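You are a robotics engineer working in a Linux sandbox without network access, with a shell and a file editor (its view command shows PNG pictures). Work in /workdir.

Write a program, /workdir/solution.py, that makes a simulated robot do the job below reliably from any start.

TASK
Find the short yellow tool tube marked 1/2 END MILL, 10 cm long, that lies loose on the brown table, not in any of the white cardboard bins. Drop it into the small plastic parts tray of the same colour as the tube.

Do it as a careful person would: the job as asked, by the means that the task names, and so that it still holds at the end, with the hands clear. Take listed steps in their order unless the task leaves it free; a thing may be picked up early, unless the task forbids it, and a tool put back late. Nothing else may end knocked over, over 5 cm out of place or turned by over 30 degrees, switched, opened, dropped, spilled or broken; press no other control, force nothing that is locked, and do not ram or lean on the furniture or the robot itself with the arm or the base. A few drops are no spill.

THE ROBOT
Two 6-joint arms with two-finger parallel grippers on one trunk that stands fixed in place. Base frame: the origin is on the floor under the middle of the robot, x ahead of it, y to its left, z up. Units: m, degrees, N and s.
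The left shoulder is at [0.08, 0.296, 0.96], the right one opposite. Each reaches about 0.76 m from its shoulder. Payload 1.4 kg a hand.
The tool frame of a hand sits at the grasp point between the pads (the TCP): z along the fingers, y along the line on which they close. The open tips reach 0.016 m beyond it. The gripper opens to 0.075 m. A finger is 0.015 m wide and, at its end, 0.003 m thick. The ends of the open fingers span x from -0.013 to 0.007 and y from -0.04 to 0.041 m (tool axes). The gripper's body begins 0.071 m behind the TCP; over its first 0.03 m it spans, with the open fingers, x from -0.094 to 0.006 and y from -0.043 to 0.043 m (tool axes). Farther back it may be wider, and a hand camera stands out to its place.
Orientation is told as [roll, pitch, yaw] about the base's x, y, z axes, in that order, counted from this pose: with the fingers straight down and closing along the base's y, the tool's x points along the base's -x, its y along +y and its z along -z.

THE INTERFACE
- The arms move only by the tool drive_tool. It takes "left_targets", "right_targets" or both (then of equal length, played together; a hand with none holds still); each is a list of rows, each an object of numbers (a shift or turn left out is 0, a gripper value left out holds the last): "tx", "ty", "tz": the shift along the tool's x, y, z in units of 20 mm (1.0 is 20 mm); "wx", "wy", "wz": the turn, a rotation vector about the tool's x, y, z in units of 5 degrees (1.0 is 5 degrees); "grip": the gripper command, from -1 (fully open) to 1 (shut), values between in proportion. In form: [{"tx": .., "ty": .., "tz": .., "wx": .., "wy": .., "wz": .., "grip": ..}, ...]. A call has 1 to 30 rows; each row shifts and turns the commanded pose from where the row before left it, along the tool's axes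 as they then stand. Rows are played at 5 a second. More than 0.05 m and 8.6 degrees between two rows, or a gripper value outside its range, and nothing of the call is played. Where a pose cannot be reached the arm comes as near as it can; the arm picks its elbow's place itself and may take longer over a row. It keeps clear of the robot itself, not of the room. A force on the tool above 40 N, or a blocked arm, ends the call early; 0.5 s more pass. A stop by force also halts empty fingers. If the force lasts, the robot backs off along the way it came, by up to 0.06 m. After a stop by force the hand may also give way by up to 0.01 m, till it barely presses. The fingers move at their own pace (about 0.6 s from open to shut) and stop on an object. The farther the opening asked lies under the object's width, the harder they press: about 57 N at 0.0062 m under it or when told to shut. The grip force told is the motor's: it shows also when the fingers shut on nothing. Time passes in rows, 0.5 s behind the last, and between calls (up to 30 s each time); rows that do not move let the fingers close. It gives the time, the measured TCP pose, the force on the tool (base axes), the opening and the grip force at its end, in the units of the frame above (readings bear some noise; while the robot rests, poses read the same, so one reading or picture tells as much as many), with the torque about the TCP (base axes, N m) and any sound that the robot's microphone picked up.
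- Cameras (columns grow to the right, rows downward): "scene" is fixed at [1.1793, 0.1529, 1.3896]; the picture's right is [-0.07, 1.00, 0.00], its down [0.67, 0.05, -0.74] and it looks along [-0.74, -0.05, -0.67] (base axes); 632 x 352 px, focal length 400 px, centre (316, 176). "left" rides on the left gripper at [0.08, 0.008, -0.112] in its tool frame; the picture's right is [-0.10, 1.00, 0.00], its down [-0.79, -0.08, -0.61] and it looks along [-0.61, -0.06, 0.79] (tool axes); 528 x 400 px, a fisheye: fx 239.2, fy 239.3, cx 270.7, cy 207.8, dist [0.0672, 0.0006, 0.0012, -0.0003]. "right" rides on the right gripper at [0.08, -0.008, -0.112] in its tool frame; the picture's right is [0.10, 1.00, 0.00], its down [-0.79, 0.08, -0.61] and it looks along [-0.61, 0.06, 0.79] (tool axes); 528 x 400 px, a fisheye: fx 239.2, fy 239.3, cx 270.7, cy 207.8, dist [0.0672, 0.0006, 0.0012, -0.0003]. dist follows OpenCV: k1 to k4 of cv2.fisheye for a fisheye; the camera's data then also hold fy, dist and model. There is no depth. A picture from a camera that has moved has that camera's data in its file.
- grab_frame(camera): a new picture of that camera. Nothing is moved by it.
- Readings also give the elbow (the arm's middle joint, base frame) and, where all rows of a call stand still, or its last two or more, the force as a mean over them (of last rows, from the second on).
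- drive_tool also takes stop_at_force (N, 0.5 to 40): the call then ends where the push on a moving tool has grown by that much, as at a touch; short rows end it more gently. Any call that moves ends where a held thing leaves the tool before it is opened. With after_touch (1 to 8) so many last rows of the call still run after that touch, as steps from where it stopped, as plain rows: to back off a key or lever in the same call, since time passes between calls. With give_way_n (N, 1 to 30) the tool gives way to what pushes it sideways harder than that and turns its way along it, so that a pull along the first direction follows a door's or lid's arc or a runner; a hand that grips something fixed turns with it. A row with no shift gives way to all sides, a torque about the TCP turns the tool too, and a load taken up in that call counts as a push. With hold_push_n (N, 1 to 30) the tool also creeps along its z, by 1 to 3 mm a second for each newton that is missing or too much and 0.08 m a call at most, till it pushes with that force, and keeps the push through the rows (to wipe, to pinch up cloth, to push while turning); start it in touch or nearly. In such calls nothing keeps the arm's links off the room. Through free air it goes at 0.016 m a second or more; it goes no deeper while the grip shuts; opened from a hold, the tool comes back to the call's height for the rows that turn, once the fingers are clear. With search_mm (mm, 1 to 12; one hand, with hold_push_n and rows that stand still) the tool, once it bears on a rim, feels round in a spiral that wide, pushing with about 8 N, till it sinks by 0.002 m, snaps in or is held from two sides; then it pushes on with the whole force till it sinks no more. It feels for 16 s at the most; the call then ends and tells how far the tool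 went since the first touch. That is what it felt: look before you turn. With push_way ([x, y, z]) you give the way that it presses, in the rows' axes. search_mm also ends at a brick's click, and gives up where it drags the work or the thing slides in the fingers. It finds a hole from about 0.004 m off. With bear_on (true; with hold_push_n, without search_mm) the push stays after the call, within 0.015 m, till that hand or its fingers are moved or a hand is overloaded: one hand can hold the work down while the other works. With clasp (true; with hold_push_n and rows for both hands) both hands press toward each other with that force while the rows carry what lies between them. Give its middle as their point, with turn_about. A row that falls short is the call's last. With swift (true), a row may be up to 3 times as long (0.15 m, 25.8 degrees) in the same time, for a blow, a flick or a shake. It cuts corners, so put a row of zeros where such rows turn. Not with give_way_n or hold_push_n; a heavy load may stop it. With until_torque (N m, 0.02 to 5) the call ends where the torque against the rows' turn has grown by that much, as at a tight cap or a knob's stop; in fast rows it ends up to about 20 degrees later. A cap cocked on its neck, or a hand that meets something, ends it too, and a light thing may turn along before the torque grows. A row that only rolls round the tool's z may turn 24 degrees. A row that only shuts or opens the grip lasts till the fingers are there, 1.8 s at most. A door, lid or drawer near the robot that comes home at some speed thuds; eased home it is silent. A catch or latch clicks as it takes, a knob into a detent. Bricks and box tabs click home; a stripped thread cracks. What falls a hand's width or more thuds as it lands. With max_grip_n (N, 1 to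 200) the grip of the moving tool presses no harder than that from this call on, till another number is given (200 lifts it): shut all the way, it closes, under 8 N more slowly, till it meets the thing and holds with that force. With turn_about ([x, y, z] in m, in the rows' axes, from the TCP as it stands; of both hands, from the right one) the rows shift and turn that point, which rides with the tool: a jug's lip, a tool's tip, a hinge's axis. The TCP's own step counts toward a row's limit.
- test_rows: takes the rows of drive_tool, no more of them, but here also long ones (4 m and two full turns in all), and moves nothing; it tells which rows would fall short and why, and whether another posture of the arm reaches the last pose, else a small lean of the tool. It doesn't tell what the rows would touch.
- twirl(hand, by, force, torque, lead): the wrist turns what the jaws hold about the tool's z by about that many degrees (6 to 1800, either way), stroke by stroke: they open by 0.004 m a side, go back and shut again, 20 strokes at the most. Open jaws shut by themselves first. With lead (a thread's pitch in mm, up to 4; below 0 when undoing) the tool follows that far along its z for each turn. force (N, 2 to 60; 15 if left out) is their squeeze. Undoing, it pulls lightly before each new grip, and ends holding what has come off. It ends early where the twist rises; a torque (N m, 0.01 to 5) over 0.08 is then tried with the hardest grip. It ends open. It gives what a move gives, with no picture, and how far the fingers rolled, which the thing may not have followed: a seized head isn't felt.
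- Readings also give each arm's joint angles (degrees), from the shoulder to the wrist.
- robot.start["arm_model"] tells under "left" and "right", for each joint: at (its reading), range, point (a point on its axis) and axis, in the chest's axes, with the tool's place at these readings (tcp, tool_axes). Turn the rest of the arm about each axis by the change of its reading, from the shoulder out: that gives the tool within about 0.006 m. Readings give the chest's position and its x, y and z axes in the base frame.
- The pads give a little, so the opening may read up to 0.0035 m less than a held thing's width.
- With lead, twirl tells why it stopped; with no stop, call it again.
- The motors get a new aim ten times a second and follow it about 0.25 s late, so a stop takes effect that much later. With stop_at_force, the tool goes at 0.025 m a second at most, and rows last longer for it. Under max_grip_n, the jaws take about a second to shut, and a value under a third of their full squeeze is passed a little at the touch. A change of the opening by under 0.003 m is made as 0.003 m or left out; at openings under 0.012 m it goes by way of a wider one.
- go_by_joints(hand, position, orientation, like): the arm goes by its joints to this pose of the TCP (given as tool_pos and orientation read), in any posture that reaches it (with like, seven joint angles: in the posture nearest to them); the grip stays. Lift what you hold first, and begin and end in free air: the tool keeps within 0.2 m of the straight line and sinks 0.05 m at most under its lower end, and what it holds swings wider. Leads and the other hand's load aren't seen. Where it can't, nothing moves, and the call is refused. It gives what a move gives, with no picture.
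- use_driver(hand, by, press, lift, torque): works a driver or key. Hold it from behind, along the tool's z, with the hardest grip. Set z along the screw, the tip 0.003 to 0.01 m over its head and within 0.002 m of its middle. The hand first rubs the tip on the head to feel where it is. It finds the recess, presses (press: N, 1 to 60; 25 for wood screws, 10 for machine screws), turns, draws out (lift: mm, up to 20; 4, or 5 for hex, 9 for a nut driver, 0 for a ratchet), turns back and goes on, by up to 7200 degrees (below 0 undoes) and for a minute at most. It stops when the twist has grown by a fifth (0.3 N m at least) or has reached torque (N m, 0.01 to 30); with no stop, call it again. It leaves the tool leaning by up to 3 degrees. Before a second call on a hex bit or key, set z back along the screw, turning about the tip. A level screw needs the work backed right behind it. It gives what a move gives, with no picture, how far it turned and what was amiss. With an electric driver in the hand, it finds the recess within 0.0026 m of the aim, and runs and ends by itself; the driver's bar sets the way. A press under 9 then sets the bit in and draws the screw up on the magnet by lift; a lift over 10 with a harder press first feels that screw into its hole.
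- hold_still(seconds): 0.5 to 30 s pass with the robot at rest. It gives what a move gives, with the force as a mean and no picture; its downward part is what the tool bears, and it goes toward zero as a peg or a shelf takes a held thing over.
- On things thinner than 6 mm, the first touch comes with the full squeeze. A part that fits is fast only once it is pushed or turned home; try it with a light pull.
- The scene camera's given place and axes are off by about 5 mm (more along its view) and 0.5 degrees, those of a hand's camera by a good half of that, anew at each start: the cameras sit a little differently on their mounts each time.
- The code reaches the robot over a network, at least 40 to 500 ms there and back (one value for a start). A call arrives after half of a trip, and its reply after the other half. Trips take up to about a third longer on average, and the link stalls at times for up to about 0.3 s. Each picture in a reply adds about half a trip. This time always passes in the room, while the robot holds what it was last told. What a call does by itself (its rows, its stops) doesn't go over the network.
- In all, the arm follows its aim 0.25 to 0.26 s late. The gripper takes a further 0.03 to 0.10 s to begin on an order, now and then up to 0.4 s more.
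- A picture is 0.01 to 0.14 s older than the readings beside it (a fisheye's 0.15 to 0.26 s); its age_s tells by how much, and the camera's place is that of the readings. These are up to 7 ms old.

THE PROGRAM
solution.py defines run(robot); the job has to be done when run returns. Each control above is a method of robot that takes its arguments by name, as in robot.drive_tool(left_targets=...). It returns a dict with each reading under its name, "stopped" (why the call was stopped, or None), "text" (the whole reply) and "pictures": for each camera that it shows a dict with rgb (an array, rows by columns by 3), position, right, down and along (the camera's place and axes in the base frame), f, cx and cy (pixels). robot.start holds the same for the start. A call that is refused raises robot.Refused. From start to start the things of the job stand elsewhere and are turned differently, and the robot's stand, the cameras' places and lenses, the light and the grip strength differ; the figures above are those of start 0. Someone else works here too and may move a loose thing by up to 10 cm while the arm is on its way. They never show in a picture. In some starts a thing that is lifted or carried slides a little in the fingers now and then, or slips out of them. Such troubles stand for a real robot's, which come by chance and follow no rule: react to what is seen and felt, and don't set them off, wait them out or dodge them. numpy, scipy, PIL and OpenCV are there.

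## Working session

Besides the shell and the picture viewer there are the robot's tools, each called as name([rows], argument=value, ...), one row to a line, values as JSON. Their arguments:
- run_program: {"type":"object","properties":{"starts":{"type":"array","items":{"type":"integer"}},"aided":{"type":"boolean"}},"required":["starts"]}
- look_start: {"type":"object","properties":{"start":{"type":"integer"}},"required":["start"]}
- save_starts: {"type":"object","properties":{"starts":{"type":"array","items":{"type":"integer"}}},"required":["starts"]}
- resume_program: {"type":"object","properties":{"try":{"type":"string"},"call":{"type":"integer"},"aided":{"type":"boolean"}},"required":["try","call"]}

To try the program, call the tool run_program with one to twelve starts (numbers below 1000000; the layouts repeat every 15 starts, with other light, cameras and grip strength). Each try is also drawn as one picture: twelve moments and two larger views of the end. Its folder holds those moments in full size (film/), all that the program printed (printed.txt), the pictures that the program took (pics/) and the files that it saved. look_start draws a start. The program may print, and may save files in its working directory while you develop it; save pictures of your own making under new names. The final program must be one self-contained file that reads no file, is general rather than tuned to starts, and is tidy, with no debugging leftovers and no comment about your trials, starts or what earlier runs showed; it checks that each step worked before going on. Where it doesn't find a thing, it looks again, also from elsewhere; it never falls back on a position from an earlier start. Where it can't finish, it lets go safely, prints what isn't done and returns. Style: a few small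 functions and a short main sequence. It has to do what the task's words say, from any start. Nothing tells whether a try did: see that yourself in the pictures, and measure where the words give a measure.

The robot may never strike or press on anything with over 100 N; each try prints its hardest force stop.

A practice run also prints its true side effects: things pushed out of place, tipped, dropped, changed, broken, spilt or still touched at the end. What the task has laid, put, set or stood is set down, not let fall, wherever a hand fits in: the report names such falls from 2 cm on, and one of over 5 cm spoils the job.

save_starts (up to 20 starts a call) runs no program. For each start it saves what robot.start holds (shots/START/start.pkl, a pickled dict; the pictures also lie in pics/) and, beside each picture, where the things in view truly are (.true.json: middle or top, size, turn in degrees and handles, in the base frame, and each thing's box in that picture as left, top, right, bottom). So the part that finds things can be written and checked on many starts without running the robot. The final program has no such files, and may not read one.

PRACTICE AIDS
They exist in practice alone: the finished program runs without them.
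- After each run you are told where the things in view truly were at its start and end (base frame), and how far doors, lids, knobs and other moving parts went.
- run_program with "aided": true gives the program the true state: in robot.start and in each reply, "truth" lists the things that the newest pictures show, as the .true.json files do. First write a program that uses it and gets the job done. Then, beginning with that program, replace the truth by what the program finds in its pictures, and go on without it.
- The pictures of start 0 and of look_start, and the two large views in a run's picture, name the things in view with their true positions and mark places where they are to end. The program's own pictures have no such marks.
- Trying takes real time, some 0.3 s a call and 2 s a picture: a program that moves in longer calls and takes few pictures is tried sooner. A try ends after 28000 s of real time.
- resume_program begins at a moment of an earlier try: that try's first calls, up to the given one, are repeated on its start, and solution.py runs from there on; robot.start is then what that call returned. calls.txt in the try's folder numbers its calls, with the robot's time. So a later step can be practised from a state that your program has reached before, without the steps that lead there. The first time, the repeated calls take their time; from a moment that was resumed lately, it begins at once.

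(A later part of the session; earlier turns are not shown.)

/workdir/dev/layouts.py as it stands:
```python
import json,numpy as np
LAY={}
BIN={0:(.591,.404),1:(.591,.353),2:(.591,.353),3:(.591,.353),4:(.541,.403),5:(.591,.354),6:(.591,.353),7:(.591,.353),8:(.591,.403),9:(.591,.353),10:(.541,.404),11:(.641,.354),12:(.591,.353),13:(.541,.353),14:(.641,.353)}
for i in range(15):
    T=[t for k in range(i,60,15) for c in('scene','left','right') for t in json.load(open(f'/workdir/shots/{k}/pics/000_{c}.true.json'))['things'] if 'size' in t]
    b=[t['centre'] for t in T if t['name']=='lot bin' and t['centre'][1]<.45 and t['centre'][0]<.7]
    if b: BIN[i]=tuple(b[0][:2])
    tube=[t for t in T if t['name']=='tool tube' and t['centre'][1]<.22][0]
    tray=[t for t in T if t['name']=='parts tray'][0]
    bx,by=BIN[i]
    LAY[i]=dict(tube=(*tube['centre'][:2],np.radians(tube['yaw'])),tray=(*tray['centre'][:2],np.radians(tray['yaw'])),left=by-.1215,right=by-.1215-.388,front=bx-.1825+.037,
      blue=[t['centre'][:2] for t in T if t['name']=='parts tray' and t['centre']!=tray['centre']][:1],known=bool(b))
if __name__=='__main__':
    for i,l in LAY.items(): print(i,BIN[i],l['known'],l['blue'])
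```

run_program(starts=[17,18,19,20,21,22,23,24,25,26,27,28], aided=true)

```text
start 17: the program ran to its end; ended at 72 s after 39 calls; force stops 0; side effects: none; picture: runs/009_start17/film.png
truly, at the start (base frame, m): tool tube middle [0.715, 0.161, 0.749], turned -20.0 degrees; parts tray middle [0.593, -0.061, 0.755], turned -151.0 degrees; tool tube middle [0.533, 0.377, 0.753], turned -177.0 degrees; tool tube middle [0.62, 0.27, 0.756], turned 3.0 degrees; drill bit middle [0.596, 0.312, 0.748], turned -176.0 degrees; lot bin middle [0.591, 0.353, 0.838], turned -90.0 degrees
truly, at the end (base frame, m): tool tube middle [0.584, -0.058, 0.752], turned 15.0 degrees; parts tray middle [0.593, -0.061, 0.755], turned -151.0 degrees; tool tube middle [0.62, 0.27, 0.756], turned 3.0 degrees; flange nut middle [0.849, -0.01, 0.751], turned -50.0 degrees; flange nut middle [0.849, 0.03, 0.751], turned -70.0 degrees; flange nut middle [0.849, 0.07, 0.751], turned -90.0 degrees; parts tray middle [0.869, 0.03, 0.755], turned -90.0 degrees; drill bit middle [0.596, 0.312, 0.748], turned -176.0 degrees; flange nut middle [0.889, -0.01, 0.751], turned 10.0 degrees; flange nut middle [0.889, 0.03, 0.751], turned -10.0 degrees; flange nut middle [0.889, 0.07, 0.751], turned -30.0 degrees; lot bin middle [0.591, 0.353, 0.838], turned -90.0 degrees; tool tube middle [0.533, 0.377, 0.753], turned -177.0 degrees
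truly, parts that move: horizontal mill emergency stop slides from 0 (shut) to 8 (open) mm: 0 at the start, 0 to 0 on the way, 0 at the end
Done: the tube lies in the yellow tray.
clock 71.5 looks 14

start 18: the program ran to its end; ended at 15 s after 11 calls; force stops 0; side effects: none; picture: runs/009_start18/film.png
truly, at the start (base frame, m): tool tube middle [0.536, 0.11, 0.749], turned -45.0 degrees; parts tray middle [0.653, -0.106, 0.755], turned -3.0 degrees; tool tube middle [0.527, 0.515, 0.759], turned -4.0 degrees; tool tube middle [0.533, 0.377, 0.753], turned -177.0 degrees; end mill middle [0.503, 0.594, 0.75], turned -1.0 degrees; tool tube middle [0.504, 0.633, 0.756], turned -168.0 degrees; tool tube middle [0.522, 0.687, 0.759], turned 8.0 degrees; lot bin middle [0.591, 0.353, 0.838], turned -90.0 degrees; tool tube middle [0.623, 0.446, 0.756], turned 0.0 degrees; drill bit middle [0.62, 0.413, 0.747], turned -176.0 degrees; drill bit middle [0.596, 0.312, 0.748], turned -176.0 degrees; lot bin middle [0.595, 0.602, 0.838], turned -90.0 degrees; tool tube middle [0.62, 0.27, 0.756], turned 3.0 degrees
truly, at the end (base frame, m): tool tube middle [0.536, 0.11, 0.749], turned -45.0 degrees; parts tray middle [0.653, -0.106, 0.755], turned -3.0 degrees; tool tube middle [0.62, 0.27, 0.756], turned 3.0 degrees; drill bit middle [0.596, 0.312, 0.748], turned -176.0 degrees; lot bin middle [0.591, 0.353, 0.838], turned -90.0 degrees; tool tube middle [0.533, 0.377, 0.753], turned -177.0 degrees; drill bit middle [0.62, 0.413, 0.747], turned -176.0 degrees; tool tube middle [0.623, 0.446, 0.756], turned 0.0 degrees; flange nut middle [0.834, 0.07, 0.751], turned -90.0 degrees; flange nut middle [0.834, 0.03, 0.751], turned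 -70.0 degrees; flange nut middle [0.834, -0.01, 0.751], turned -50.0 degrees; parts tray middle [0.854, 0.03, 0.755], turned -90.0 degrees; flange nut middle [0.874, 0.07, 0.751], turned -30.0 degrees; flange nut middle [0.874, 0.03, 0.751], turned -10.0 degrees; flange nut middle [0.874, -0.01, 0.751], turned 10.0 degrees; small carton middle [0.887, 0.298, 0.76], turned 38.0 degrees
truly, parts that move: horizontal mill emergency stop slides from 0 (shut) to 8 (open) mm: 0 at the start, 0 to 0 on the way, 0 at the end
Setback: the tube or the yellow tray is nowhere to be seen
Traceback (most recent call last):
  File "solution.py", line 704, in run
    _run(Proxy(robot))
    ~~~~^^^^^^^^^^^^^^
  File "solution.py", line 672, in run
    withdraw(hand, scene, spot)
    ~~~~~~~~^^^^^^^^^^^^^^^^^^^
  File "solution.py", line 654, in withdraw
    hand.open(max(hand.width, RELEASE_OPENING))
    ~~~~~~~~~^^^^^^^^^^^^^^^^^^^^^^^^^^^^^^^^^^
  File "solution.py", line 568, in open
    self.play([{"grip": 1 - 2 * width / FULL_OPENING}, {}])
    ~~~~~~~~~^^^^^^^^^^^^^^^^^^^^^^^^^^^^^^^^^^^^^^^^^^^^^^
  File "solution.py", line 535, in play
    reading = self.robot.drive_tool(left_targets=rows, **options)
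  File "solution.py", line 689, in drive_tool
    r = self.r.drive_tool(**k); LAST['drive'] = r
Refused: -1.0026666666666668 is not a number from -1 to 1
Traceback (most recent call last):
  File "solution.py", line 704, in run
    _run(Proxy(robot))
    ~~~~^^^^^^^^^^^^^^
  File "solution.py", line 672, in run
    withdraw(hand, scene, spot)
    ~~~~~~~~^^^^^^^^^^^^^^^^^^^
  File "solution.py", line 654, in withdraw
    hand.open(max(hand.width, RELEASE_OPENING))
    ~~~~~~~~~^^^^^^^^^^^^^^^^^^^^^^^^^^^^^^^^^^
  File "solution.py", line 568, in open
    self.play([{"grip": 1 - 2 * width / FULL_OPENING}, {}])
    ~~~~~~~~~^^^^^^^^^^^^^^^^^^^^^^^^^^^^^^^^^^^^^^^^^^^^^^
  File "solution.py", line 535, in play
    reading = self.robot.drive_tool(left_targets=rows, **options)
  File "solution.py", line 689, in drive_tool
    r = self.r.drive_tool(**k); LAST['drive'] = r
Refused: -1.0026666666666668 is not a number from -1 to 1

clock 13.5 looks 6

start 19: the program ran to its end; ended at 57 s after 37 calls; force stops 0; side effects: none; picture: runs/009_start19/film.png
truly, at the start (base frame, m): tool tube middle [0.426, 0.128, 0.749], turned 26.0 degrees; parts tray middle [0.467, -0.04, 0.755], turned 98.0 degrees; tool tube middle [0.483, 0.427, 0.753], turned -177.0 degrees; tool tube middle [0.57, 0.32, 0.756], turned 3.0 degrees; drill bit middle [0.545, 0.363, 0.748], turned -176.0 degrees; lot bin middle [0.541, 0.404, 0.838], turned -90.0 degrees; drill bit middle [0.57, 0.463, 0.747], turned -176.0 degrees; tool tube middle [0.573, 0.496, 0.756], turned 0.0 degrees; tool tube middle [0.477, 0.565, 0.759], turned -4.0 degrees; flange nut middle [0.699, 0.12, 0.751], turned -90.0 degrees; horizontal mill narrow cabinet door middle [0.516, -0.239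, 1.363], turned to 0.0 degrees (shut 0.0, open 110.0)
truly, at the end (base frame, m): tool tube middle [0.466, -0.038, 0.752], turned -92.0 degrees; parts tray middle [0.467, -0.04, 0.755], turned 98.0 degrees; flange nut middle [0.699, 0.04, 0.751], turned -50.0 degrees; flange nut middle [0.699, 0.08, 0.751], turned -70.0 degrees; flange nut middle [0.699, 0.12, 0.751], turned -90.0 degrees; parts tray middle [0.719, 0.08, 0.755], turned -90.0 degrees; flange nut middle [0.739, 0.04, 0.751], turned 10.0 degrees; flange nut middle [0.739, 0.08, 0.751], turned -10.0 degrees; flange nut middle [0.739, 0.12, 0.751], turned -30.0 degrees; tool tube middle [0.57, 0.32, 0.756], turned 3.0 degrees; drill bit middle [0.545, 0.363, 0.748], turned -176.0 degrees
truly, parts that move: horizontal mill narrow cabinet door turns from 0 (shut) to 110 (open) degrees: 0 at the start, 0 to 0 on the way, 0 at the end
Done: the tube lies in the yellow tray.
clock 56.6 looks 12

start 20: the program ran to its end; ended at 87 s after 51 calls; force stops 0; side effects: none; picture: runs/009_start20/film.png
truly, at the start (base frame, m): tool tube middle [0.549, 0.152, 0.749], turned -111.0 degrees; parts tray middle [0.581, -0.083, 0.755], turned -57.0 degrees; tool tube middle [0.533, 0.377, 0.753], turned -177.0 degrees; drill bit middle [0.596, 0.312, 0.748], turned -176.0 degrees; tool tube middle [0.62, 0.27, 0.756], turned 3.0 degrees; lot bin middle [0.591, 0.353, 0.838], turned -90.0 degrees; drill bit middle [0.62, 0.413, 0.747], turned -176.0 degrees; tool tube middle [0.527, 0.515, 0.759], turned -4.0 degrees; tool tube middle [0.623, 0.446, 0.756], turned 0.0 degrees
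truly, at the end (base frame, m): tool tube middle [0.577, -0.086, 0.752], turned 117.0 degrees; parts tray middle [0.581, -0.083, 0.755], turned -57.0 degrees; flange nut middle [0.823, -0.01, 0.751], turned -50.0 degrees; flange nut middle [0.823, 0.03, 0.751], turned -70.0 degrees; flange nut middle [0.823, 0.07, 0.751], turned -90.0 degrees; parts tray middle [0.843, 0.03, 0.755], turned -90.0 degrees; tool tube middle [0.62, 0.27, 0.756], turned 3.0 degrees; flange nut middle [0.863, -0.01, 0.751], turned 10.0 degrees; flange nut middle [0.863, 0.03, 0.751], turned -10.0 degrees; flange nut middle [0.863, 0.07, 0.751], turned -30.0 degrees; drill bit middle [0.596, 0.312, 0.748], turned -176.0 degrees; lot bin middle [0.591, 0.353, 0.838], turned -90.0 degrees; tool tube middle [0.533, 0.377, 0.753], turned -177.0 degrees
Done: the tube lies in the yellow tray.
clock 86.6 looks 16

start 21: the program ran to its end; ended at 63 s after 39 calls; force stops 0; side effects: none; picture: runs/009_start21/film.png
truly, at the start (base frame, m): tool tube middle [0.568, 0.105, 0.749], turned 131.0 degrees; parts tray middle [0.558, -0.071, 0.755], turned -9.0 degrees; tool tube middle [0.527, 0.515, 0.759], turned -4.0 degrees; end mill middle [0.503, 0.594, 0.75], turned -1.0 degrees; tool tube middle [0.531, 0.563, 0.753], turned 7.0 degrees; tool tube middle [0.504, 0.633, 0.756], turned -168.0 degrees; tool tube middle [0.533, 0.377, 0.753], turned -177.0 degrees; tool tube middle [0.522, 0.687, 0.759], turned 8.0 degrees; tool tube middle [0.623, 0.446, 0.756], turned 0.0 degrees; lot bin middle [0.591, 0.353, 0.838], turned -90.0 degrees; drill bit middle [0.62, 0.413, 0.747], turned -176.0 degrees; lot bin middle [0.595, 0.602, 0.838], turned -90.0 degrees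; drill bit middle [0.596, 0.312, 0.748], turned -176.0 degrees
truly, at the end (base frame, m): tool tube middle [0.557, -0.07, 0.752], turned 170.0 degrees; parts tray middle [0.558, -0.071, 0.755], turned -9.0 degrees; flange nut middle [0.796, -0.01, 0.751], turned -50.0 degrees; flange nut middle [0.796, 0.03, 0.751], turned -70.0 degrees; flange nut middle [0.796, 0.07, 0.751], turned -90.0 degrees; parts tray middle [0.816, 0.03, 0.755], turned -90.0 degrees; tool tube middle [0.62, 0.27, 0.756], turned 3.0 degrees; flange nut middle [0.836, -0.01, 0.751], turned 10.0 degrees; flange nut middle [0.836, 0.03, 0.751], turned -10.0 degrees; flange nut middle [0.836, 0.07, 0.751], turned -30.0 degrees; drill bit middle [0.596, 0.312, 0.748], turned -176.0 degrees; lot bin middle [0.591, 0.353, 0.838], turned -90.0 degrees; tool tube middle [0.533, 0.377, 0.753], turned -177.0 degrees
truly, parts that move: horizontal mill emergency stop slides from 0 (shut) to 8 (open) mm: 0 at the start, 0 to 0 on the way, 0 at the end
Done: the tube lies in the yellow tray.
clock 62.7 looks 13

start 22: the program ran to its end; ended at 94 s after 46 calls; force stops 0; side effects: none; picture: runs/009_start22/film.png
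truly, at the start (base frame, m): tool tube middle [0.509, 0.094, 0.749], turned 79.0 degrees; parts tray middle [0.488, -0.073, 0.755], turned -105.0 degrees; tool tube middle [0.533, 0.377, 0.753], turned -177.0 degrees; tool tube middle [0.62, 0.27, 0.756], turned 3.0 degrees; drill bit middle [0.596, 0.312, 0.748], turned -176.0 degrees; lot bin middle [0.591, 0.353, 0.838], turned -90.0 degrees
truly, at the end (base frame, m): tool tube middle [0.486, -0.07, 0.752], turned 77.0 degrees; parts tray middle [0.488, -0.073, 0.755], turned -105.0 degrees; flange nut middle [0.718, -0.01, 0.751], turned -50.0 degrees; flange nut middle [0.718, 0.03, 0.751], turned -70.0 degrees; flange nut middle [0.718, 0.07, 0.751], turned -90.0 degrees; parts tray middle [0.738, 0.03, 0.755], turned -90.0 degrees; flange nut middle [0.758, -0.01, 0.751], turned 10.0 degrees; flange nut middle [0.758, 0.03, 0.751], turned -10.0 degrees; flange nut middle [0.758, 0.07, 0.751], turned -30.0 degrees; tool tube middle [0.62, 0.27, 0.756], turned 3.0 degrees; drill bit middle [0.596, 0.312, 0.748], turned -176.0 degrees; lot bin middle [0.591, 0.353, 0.838], turned -90.0 degrees; tool tube middle [0.533, 0.377, 0.753], turned -177.0 degrees
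truly, parts that move: horizontal mill emergency stop slides from 0 (shut) to 8 (open) mm: 0 at the start, 0 to 0 on the way, 0 at the end
Done: the tube lies in the yellow tray.
clock 93.6 looks 15

start 23: the program ran to its end; ended at 61 s after 38 calls; force stops 0; side effects: none; picture: runs/009_start23/film.png
truly, at the start (base frame, m): tool tube middle [0.525, 0.149, 0.749], turned -63.0 degrees; parts tray middle [0.708, -0.006, 0.755], turned -66.0 degrees; tool tube middle [0.583, 0.427, 0.753], turned -177.0 degrees; drill bit middle [0.645, 0.363, 0.748], turned -176.0 degrees; tool tube middle [0.67, 0.32, 0.756], turned 3.0 degrees; lot bin middle [0.641, 0.404, 0.838], turned -90.0 degrees
truly, at the end (base frame, m): tool tube middle [0.702, -0.013, 0.752], turned -80.0 degrees; parts tray middle [0.708, -0.006, 0.755], turned -66.0 degrees; flange nut middle [0.834, 0.04, 0.751], turned -50.0 degrees; flange nut middle [0.834, 0.08, 0.751], turned -70.0 degrees; flange nut middle [0.834, 0.12, 0.751], turned -90.0 degrees; parts tray middle [0.854, 0.08, 0.755], turned -90.0 degrees; flange nut middle [0.874, 0.04, 0.751], turned 10.0 degrees; flange nut middle [0.874, 0.08, 0.751], turned -10.0 degrees; flange nut middle [0.874, 0.12, 0.751], turned -30.0 degrees; tool tube middle [0.67, 0.32, 0.756], turned 3.0 degrees; drill bit middle [0.645, 0.363, 0.748], turned -176.0 degrees; lot bin middle [0.641, 0.404, 0.838], turned -90.0 degrees; tool tube middle [0.583, 0.427, 0.753], turned -177.0 degrees
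truly, parts that move: horizontal mill emergency stop slides from 0 (shut) to 8 (open) mm: 0 at the start, 0 to 0 on the way, 0 at the end
Done: the tube lies in the yellow tray.
clock 60.9 looks 13

start 24: the program ran to its end; ended at 66 s after 42 calls; force stops 0; side effects: none; picture: runs/009_start24/film.png
truly, at the start (base frame, m): tool tube middle [0.494, 0.155, 0.749], turned -91.0 degrees; parts tray middle [0.596, 0.006, 0.755], turned -63.0 degrees; tool tube middle [0.533, 0.377, 0.753], turned -177.0 degrees; drill bit middle [0.596, 0.312, 0.748], turned -176.0 degrees; tool tube middle [0.62, 0.27, 0.756], turned 3.0 degrees; lot bin middle [0.591, 0.353, 0.838], turned -90.0 degrees; drill bit middle [0.62, 0.413, 0.747], turned -176.0 degrees; tool tube middle [0.527, 0.515, 0.759], turned -4.0 degrees; tool tube middle [0.623, 0.446, 0.756], turned 0.0 degrees
truly, at the end (base frame, m): tool tube middle [0.599, 0.003, 0.752], turned 109.0 degrees; parts tray middle [0.596, 0.006, 0.755], turned -63.0 degrees; flange nut middle [0.799, 0.03, 0.751], turned -70.0 degrees; flange nut middle [0.799, -0.01, 0.751], turned -50.0 degrees; tool tube middle [0.62, 0.27, 0.756], turned 3.0 degrees; flange nut middle [0.799, 0.07, 0.751], turned -90.0 degrees; parts tray middle [0.819, 0.03, 0.755], turned -90.0 degrees; flange nut middle [0.839, 0.03, 0.751], turned -10.0 degrees; drill bit middle [0.596, 0.312, 0.748], turned -176.0 degrees; flange nut middle [0.839, -0.01, 0.751], turned 10.0 degrees; flange nut middle [0.839, 0.07, 0.751], turned -30.0 degrees; lot bin middle [0.591, 0.353, 0.838], turned -90.0 degrees; tool tube middle [0.533, 0.377, 0.753], turned -177.0 degrees; drill bit middle [0.62, 0.413, 0.747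], turned -176.0 degrees
CUT None ['left hand out of reach, approached as far as the arm can: row 25 (row 25: joint 4 at its end (1 is at the shoulder); short by 0.005 m and 2.0 degrees)']
CUT None ['left hand out of reach, approached as far as the arm can: row 5 (row 5: joint 4 at its end (1 is at the shoulder); short by 0.01 m and 1.0 degrees)']
Done: the tube lies in the yellow tray.
clock 66.4 looks 14

start 25: the program ran to its end; ended at 68 s after 39 calls; force stops 0; side effects: none; picture: runs/009_start25/film.png
truly, at the start (base frame, m): tool tube middle [0.666, 0.172, 0.749], turned 16.0 degrees; parts tray middle [0.698, -0.032, 0.755], turned 94.0 degrees; tool tube middle [0.57, 0.32, 0.756], turned 3.0 degrees; drill bit middle [0.545, 0.363, 0.748], turned -176.0 degrees; tool tube middle [0.483, 0.427, 0.753], turned -177.0 degrees; lot bin middle [0.541, 0.404, 0.838], turned -90.0 degrees; drill bit middle [0.57, 0.463, 0.747], turned -176.0 degrees; tool tube middle [0.573, 0.496, 0.756], turned 0.0 degrees; tool tube middle [0.477, 0.565, 0.759], turned -4.0 degrees; horizontal mill narrow cabinet door middle [0.516, -0.239, 1.363], turned to 0.0 degrees (shut 0.0, open 110.0)
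truly, at the end (base frame, m): tool tube middle [0.683, -0.032, 0.752], turned -58.0 degrees; parts tray middle [0.698, -0.032, 0.755], turned 94.0 degrees; flange nut middle [0.84, -0.002, 0.751], turned -50.0 degrees; flange nut middle [0.84, 0.038, 0.751], turned -70.0 degrees; flange nut middle [0.84, 0.078, 0.751], turned -90.0 degrees; parts tray middle [0.86, 0.038, 0.755], turned -90.0 degrees; flange nut middle [0.88, -0.002, 0.751], turned 10.0 degrees; flange nut middle [0.88, 0.038, 0.751], turned -10.0 degrees; flange nut middle [0.88, 0.078, 0.751], turned -30.0 degrees; tool tube middle [0.57, 0.32, 0.756], turned 3.0 degrees; drill bit middle [0.545, 0.363, 0.748], turned -176.0 degrees; lot bin middle [0.541, 0.404, 0.838], turned -90.0 degrees; small carton middle [0.837, 0.348, 0.76], turned 38.0 degrees
truly, parts that move: horizontal mill narrow cabinet door turns from 0 (shut) to 110 (open) degrees: 0 at the start, 0 to 0 on the way, 0 at the end
Done: the tube lies in the yellow tray.
clock 67.4 looks 12

start 26: the program ran to its end; ended at 60 s after 35 calls; force stops 0; side effects: none; picture: runs/009_start26/film.png
truly, at the start (base frame, m): tool tube middle [0.528, 0.16, 0.749], turned -168.0 degrees; parts tray middle [0.573, -0.038, 0.755], turned -41.0 degrees; tool tube middle [0.577, 0.515, 0.759], turned -4.0 degrees; end mill middle [0.553, 0.594, 0.75], turned -1.0 degrees; tool tube middle [0.554, 0.633, 0.756], turned -168.0 degrees; tool tube middle [0.581, 0.563, 0.753], turned 7.0 degrees; tool tube middle [0.583, 0.377, 0.753], turned -177.0 degrees; tool tube middle [0.572, 0.687, 0.759], turned 8.0 degrees
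truly, at the end (base frame, m): tool tube middle [0.574, -0.041, 0.752], turned 138.0 degrees; parts tray middle [0.573, -0.038, 0.755], turned -41.0 degrees; tool tube middle [0.67, 0.27, 0.756], turned 3.0 degrees; flange nut middle [0.853, -0.01, 0.751], turned -50.0 degrees; flange nut middle [0.853, 0.03, 0.751], turned -70.0 degrees; flange nut middle [0.853, 0.07, 0.751], turned -90.0 degrees; drill bit middle [0.646, 0.312, 0.748], turned -176.0 degrees; parts tray middle [0.873, 0.03, 0.755], turned -90.0 degrees; flange nut middle [0.893, -0.01, 0.751], turned 10.0 degrees; flange nut middle [0.893, 0.03, 0.751], turned -10.0 degrees; flange nut middle [0.893, 0.07, 0.751], turned -30.0 degrees; lot bin middle [0.641, 0.353, 0.838], turned -90.0 degrees; tool tube middle [0.583, 0.377, 0.753], turned -177.0 degrees
Done: the tube lies in the yellow tray.
clock 59.5 looks 12

start 27: the program ran to its end; ended at 100 s after 81 calls; force stops 0; side effects: none; picture: runs/009_start27/film.png
truly, at the start (base frame, m): tool tube middle [0.62, 0.056, 0.749], turned -162.0 degrees; parts tray middle [0.655, -0.095, 0.755], turned 9.0 degrees; tool tube middle [0.533, 0.377, 0.753], turned -177.0 degrees; tool tube middle [0.62, 0.27, 0.756], turned 3.0 degrees; drill bit middle [0.596, 0.312, 0.748], turned -176.0 degrees; lot bin middle [0.591, 0.353, 0.838], turned -90.0 degrees
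truly, at the end (base frame, m): tool tube middle [0.62, 0.056, 0.749], turned -162.0 degrees; parts tray middle [0.655, -0.095, 0.755], turned 9.0 degrees; tool tube middle [0.62, 0.27, 0.756], turned 3.0 degrees; drill bit middle [0.596, 0.312, 0.748], turned -176.0 degrees; lot bin middle [0.591, 0.353, 0.838], turned -90.0 degrees; tool tube middle [0.533, 0.377, 0.753], turned -177.0 degrees; drill bit middle [0.62, 0.413, 0.747], turned -176.0 degrees; flange nut middle [0.811, 0.03, 0.751], turned -70.0 degrees; tool tube middle [0.623, 0.446, 0.756], turned 0.0 degrees; flange nut middle [0.811, -0.01, 0.751], turned -50.0 degrees; parts tray middle [0.831, 0.03, 0.755], turned -90.0 degrees; flange nut middle [0.851, 0.07, 0.751], turned -30.0 degrees; flange nut middle [0.851, 0.03, 0.751], turned -10.0 degrees; flange nut middle [0.851, -0.01, 0.751], turned 10.0 degrees; small carton middle [0.887, 0.298, 0.76], turned 38.0 degrees
truly, parts that move: horizontal mill emergency stop slides from 0 (shut) to 8 (open) mm: 0 at the start, 0 to 0 on the way, 0 at the end
Setback: the tube or the yellow tray is nowhere to be seen
Setback: the tube or the yellow tray is nowhere to be seen
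Setback: the tube or the yellow tray is nowhere to be seen
Setback: the tube or the yellow tray is nowhere to be seen
Setback: the tube or the yellow tray is nowhere to be seen
Setback: the tube or the yellow tray is nowhere to be seen
Setback: the tube or the yellow tray is nowhere to be seen
Setback: the tube or the yellow tray is nowhere to be seen
Not done: the tube is not in the yellow tray.
clock 99.8 looks 48

start 28: the program ran to its end; ended at 61 s after 35 calls; force stops 0; side effects: none; picture: runs/009_start28/film.png
truly, at the start (base frame, m): tool tube middle [0.447, 0.107, 0.749], turned -105.0 degrees; parts tray middle [0.507, -0.047, 0.755], turned -69.0 degrees; tool tube middle [0.57, 0.27, 0.756], turned 3.0 degrees; tool tube middle [0.483, 0.377, 0.753], turned -177.0 degrees; drill bit middle [0.546, 0.312, 0.748], turned -176.0 degrees; lot bin middle [0.541, 0.353, 0.838], turned -90.0 degrees; drill bit middle [0.57, 0.413, 0.747], turned -176.0 degrees; tool tube middle [0.573, 0.446, 0.756], turned 0.0 degrees; tool tube middle [0.477, 0.515, 0.759], turned -4.0 degrees; flange nut middle [0.703, 0.07, 0.751], turned -90.0 degrees; flange nut middle [0.703, 0.03, 0.751], turned -70.0 degrees
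truly, at the end (base frame, m): tool tube middle [0.505, -0.046, 0.752], turned 110.0 degrees; parts tray middle [0.507, -0.047, 0.755], turned -69.0 degrees; flange nut middle [0.703, -0.01, 0.751], turned -50.0 degrees; flange nut middle [0.703, 0.03, 0.751], turned -70.0 degrees; flange nut middle [0.703, 0.07, 0.751], turned -90.0 degrees; parts tray middle [0.723, 0.03, 0.755], turned -90.0 degrees; flange nut middle [0.743, -0.01, 0.751], turned 10.0 degrees; flange nut middle [0.743, 0.03, 0.751], turned -10.0 degrees; flange nut middle [0.743, 0.07, 0.751], turned -30.0 degrees; tool tube middle [0.57, 0.27, 0.756], turned 3.0 degrees; drill bit middle [0.546, 0.312, 0.748], turned -176.0 degrees; lot bin middle [0.541, 0.353, 0.838], turned -90.0 degrees; tool tube middle [0.483, 0.377, 0.753], turned -177.0 degrees
Done: the tube lies in the yellow tray.
clock 61.0 looks 12
```

```bash
cd /workdir && python dev/show.py t 009_start18 && python dev/show.py t 009_start27 | head -8 && python dev/show.py s 009_start18 0 1 2 3 4 5 && cp /tmp/m0.png /tmp/m1.png && python dev/show.py s 009_start27 0 1 2 3 4 5 && python -c "
import cv2,numpy as np
cv2.imwrite('/tmp/m0.png',np.vstack([cv2.imread('/tmp/m1.png'),cv2.imread('/tmp/m0.png')]))"
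```

```text
== 009_start18
 0 tube_i left  z238 w75 err[-1. -1.  1.] wall None tray(50 -29 0|0)
 1 tube_i scene z238 w75 err[-1. -1.  1.] wall None tray(18 -2 0|0) blue
 2 tube_i left  z225 w75 err[-3. -5.  9.] wall None tray(-1 -4 0|0) blue
 3 tube_i scene z225 w75 err[-3. -5.  9.] wall None tray(12 2 0|0) blue
 4 tube_i left  z216 w75 err[-2. -5.  8.] wall None tray(6 8 0|0) blue
 5 tube_i scene z216 w75 err[-2. -5.  8.] wall None tray(14 6 0|1) blue
== 009_start27
 0 tube_i left  z239 w75 err[ 0. -1.  2.] wall None tray(-12 -8 0|-4) blue
 1 tube_i scene z239 w75 err[ 0. -1.  2.] wall None tray(-1 -1 0|0)
 2 tube_i left  z223 w75 err[-0. -2.  4.] wall None tray(-7 -11 0|-3) blue
 3 tube_i scene z223 w75 err[-0. -2.  4.] wall None tray(-1 -2 0|0)
 4 tube_i left  z213 w75 err[ 1. -1.  2.] wall None tray(-8 -2 0|-3) blue
 5 tube_i scene z213 w75 err[ 1. -1.  2.] wall None tray(-1 0 0|0)
 6 tube_i left  z242 w75 err[ 1. -2.  3.] wall None tray(-15 -10 0|-2) blue
```

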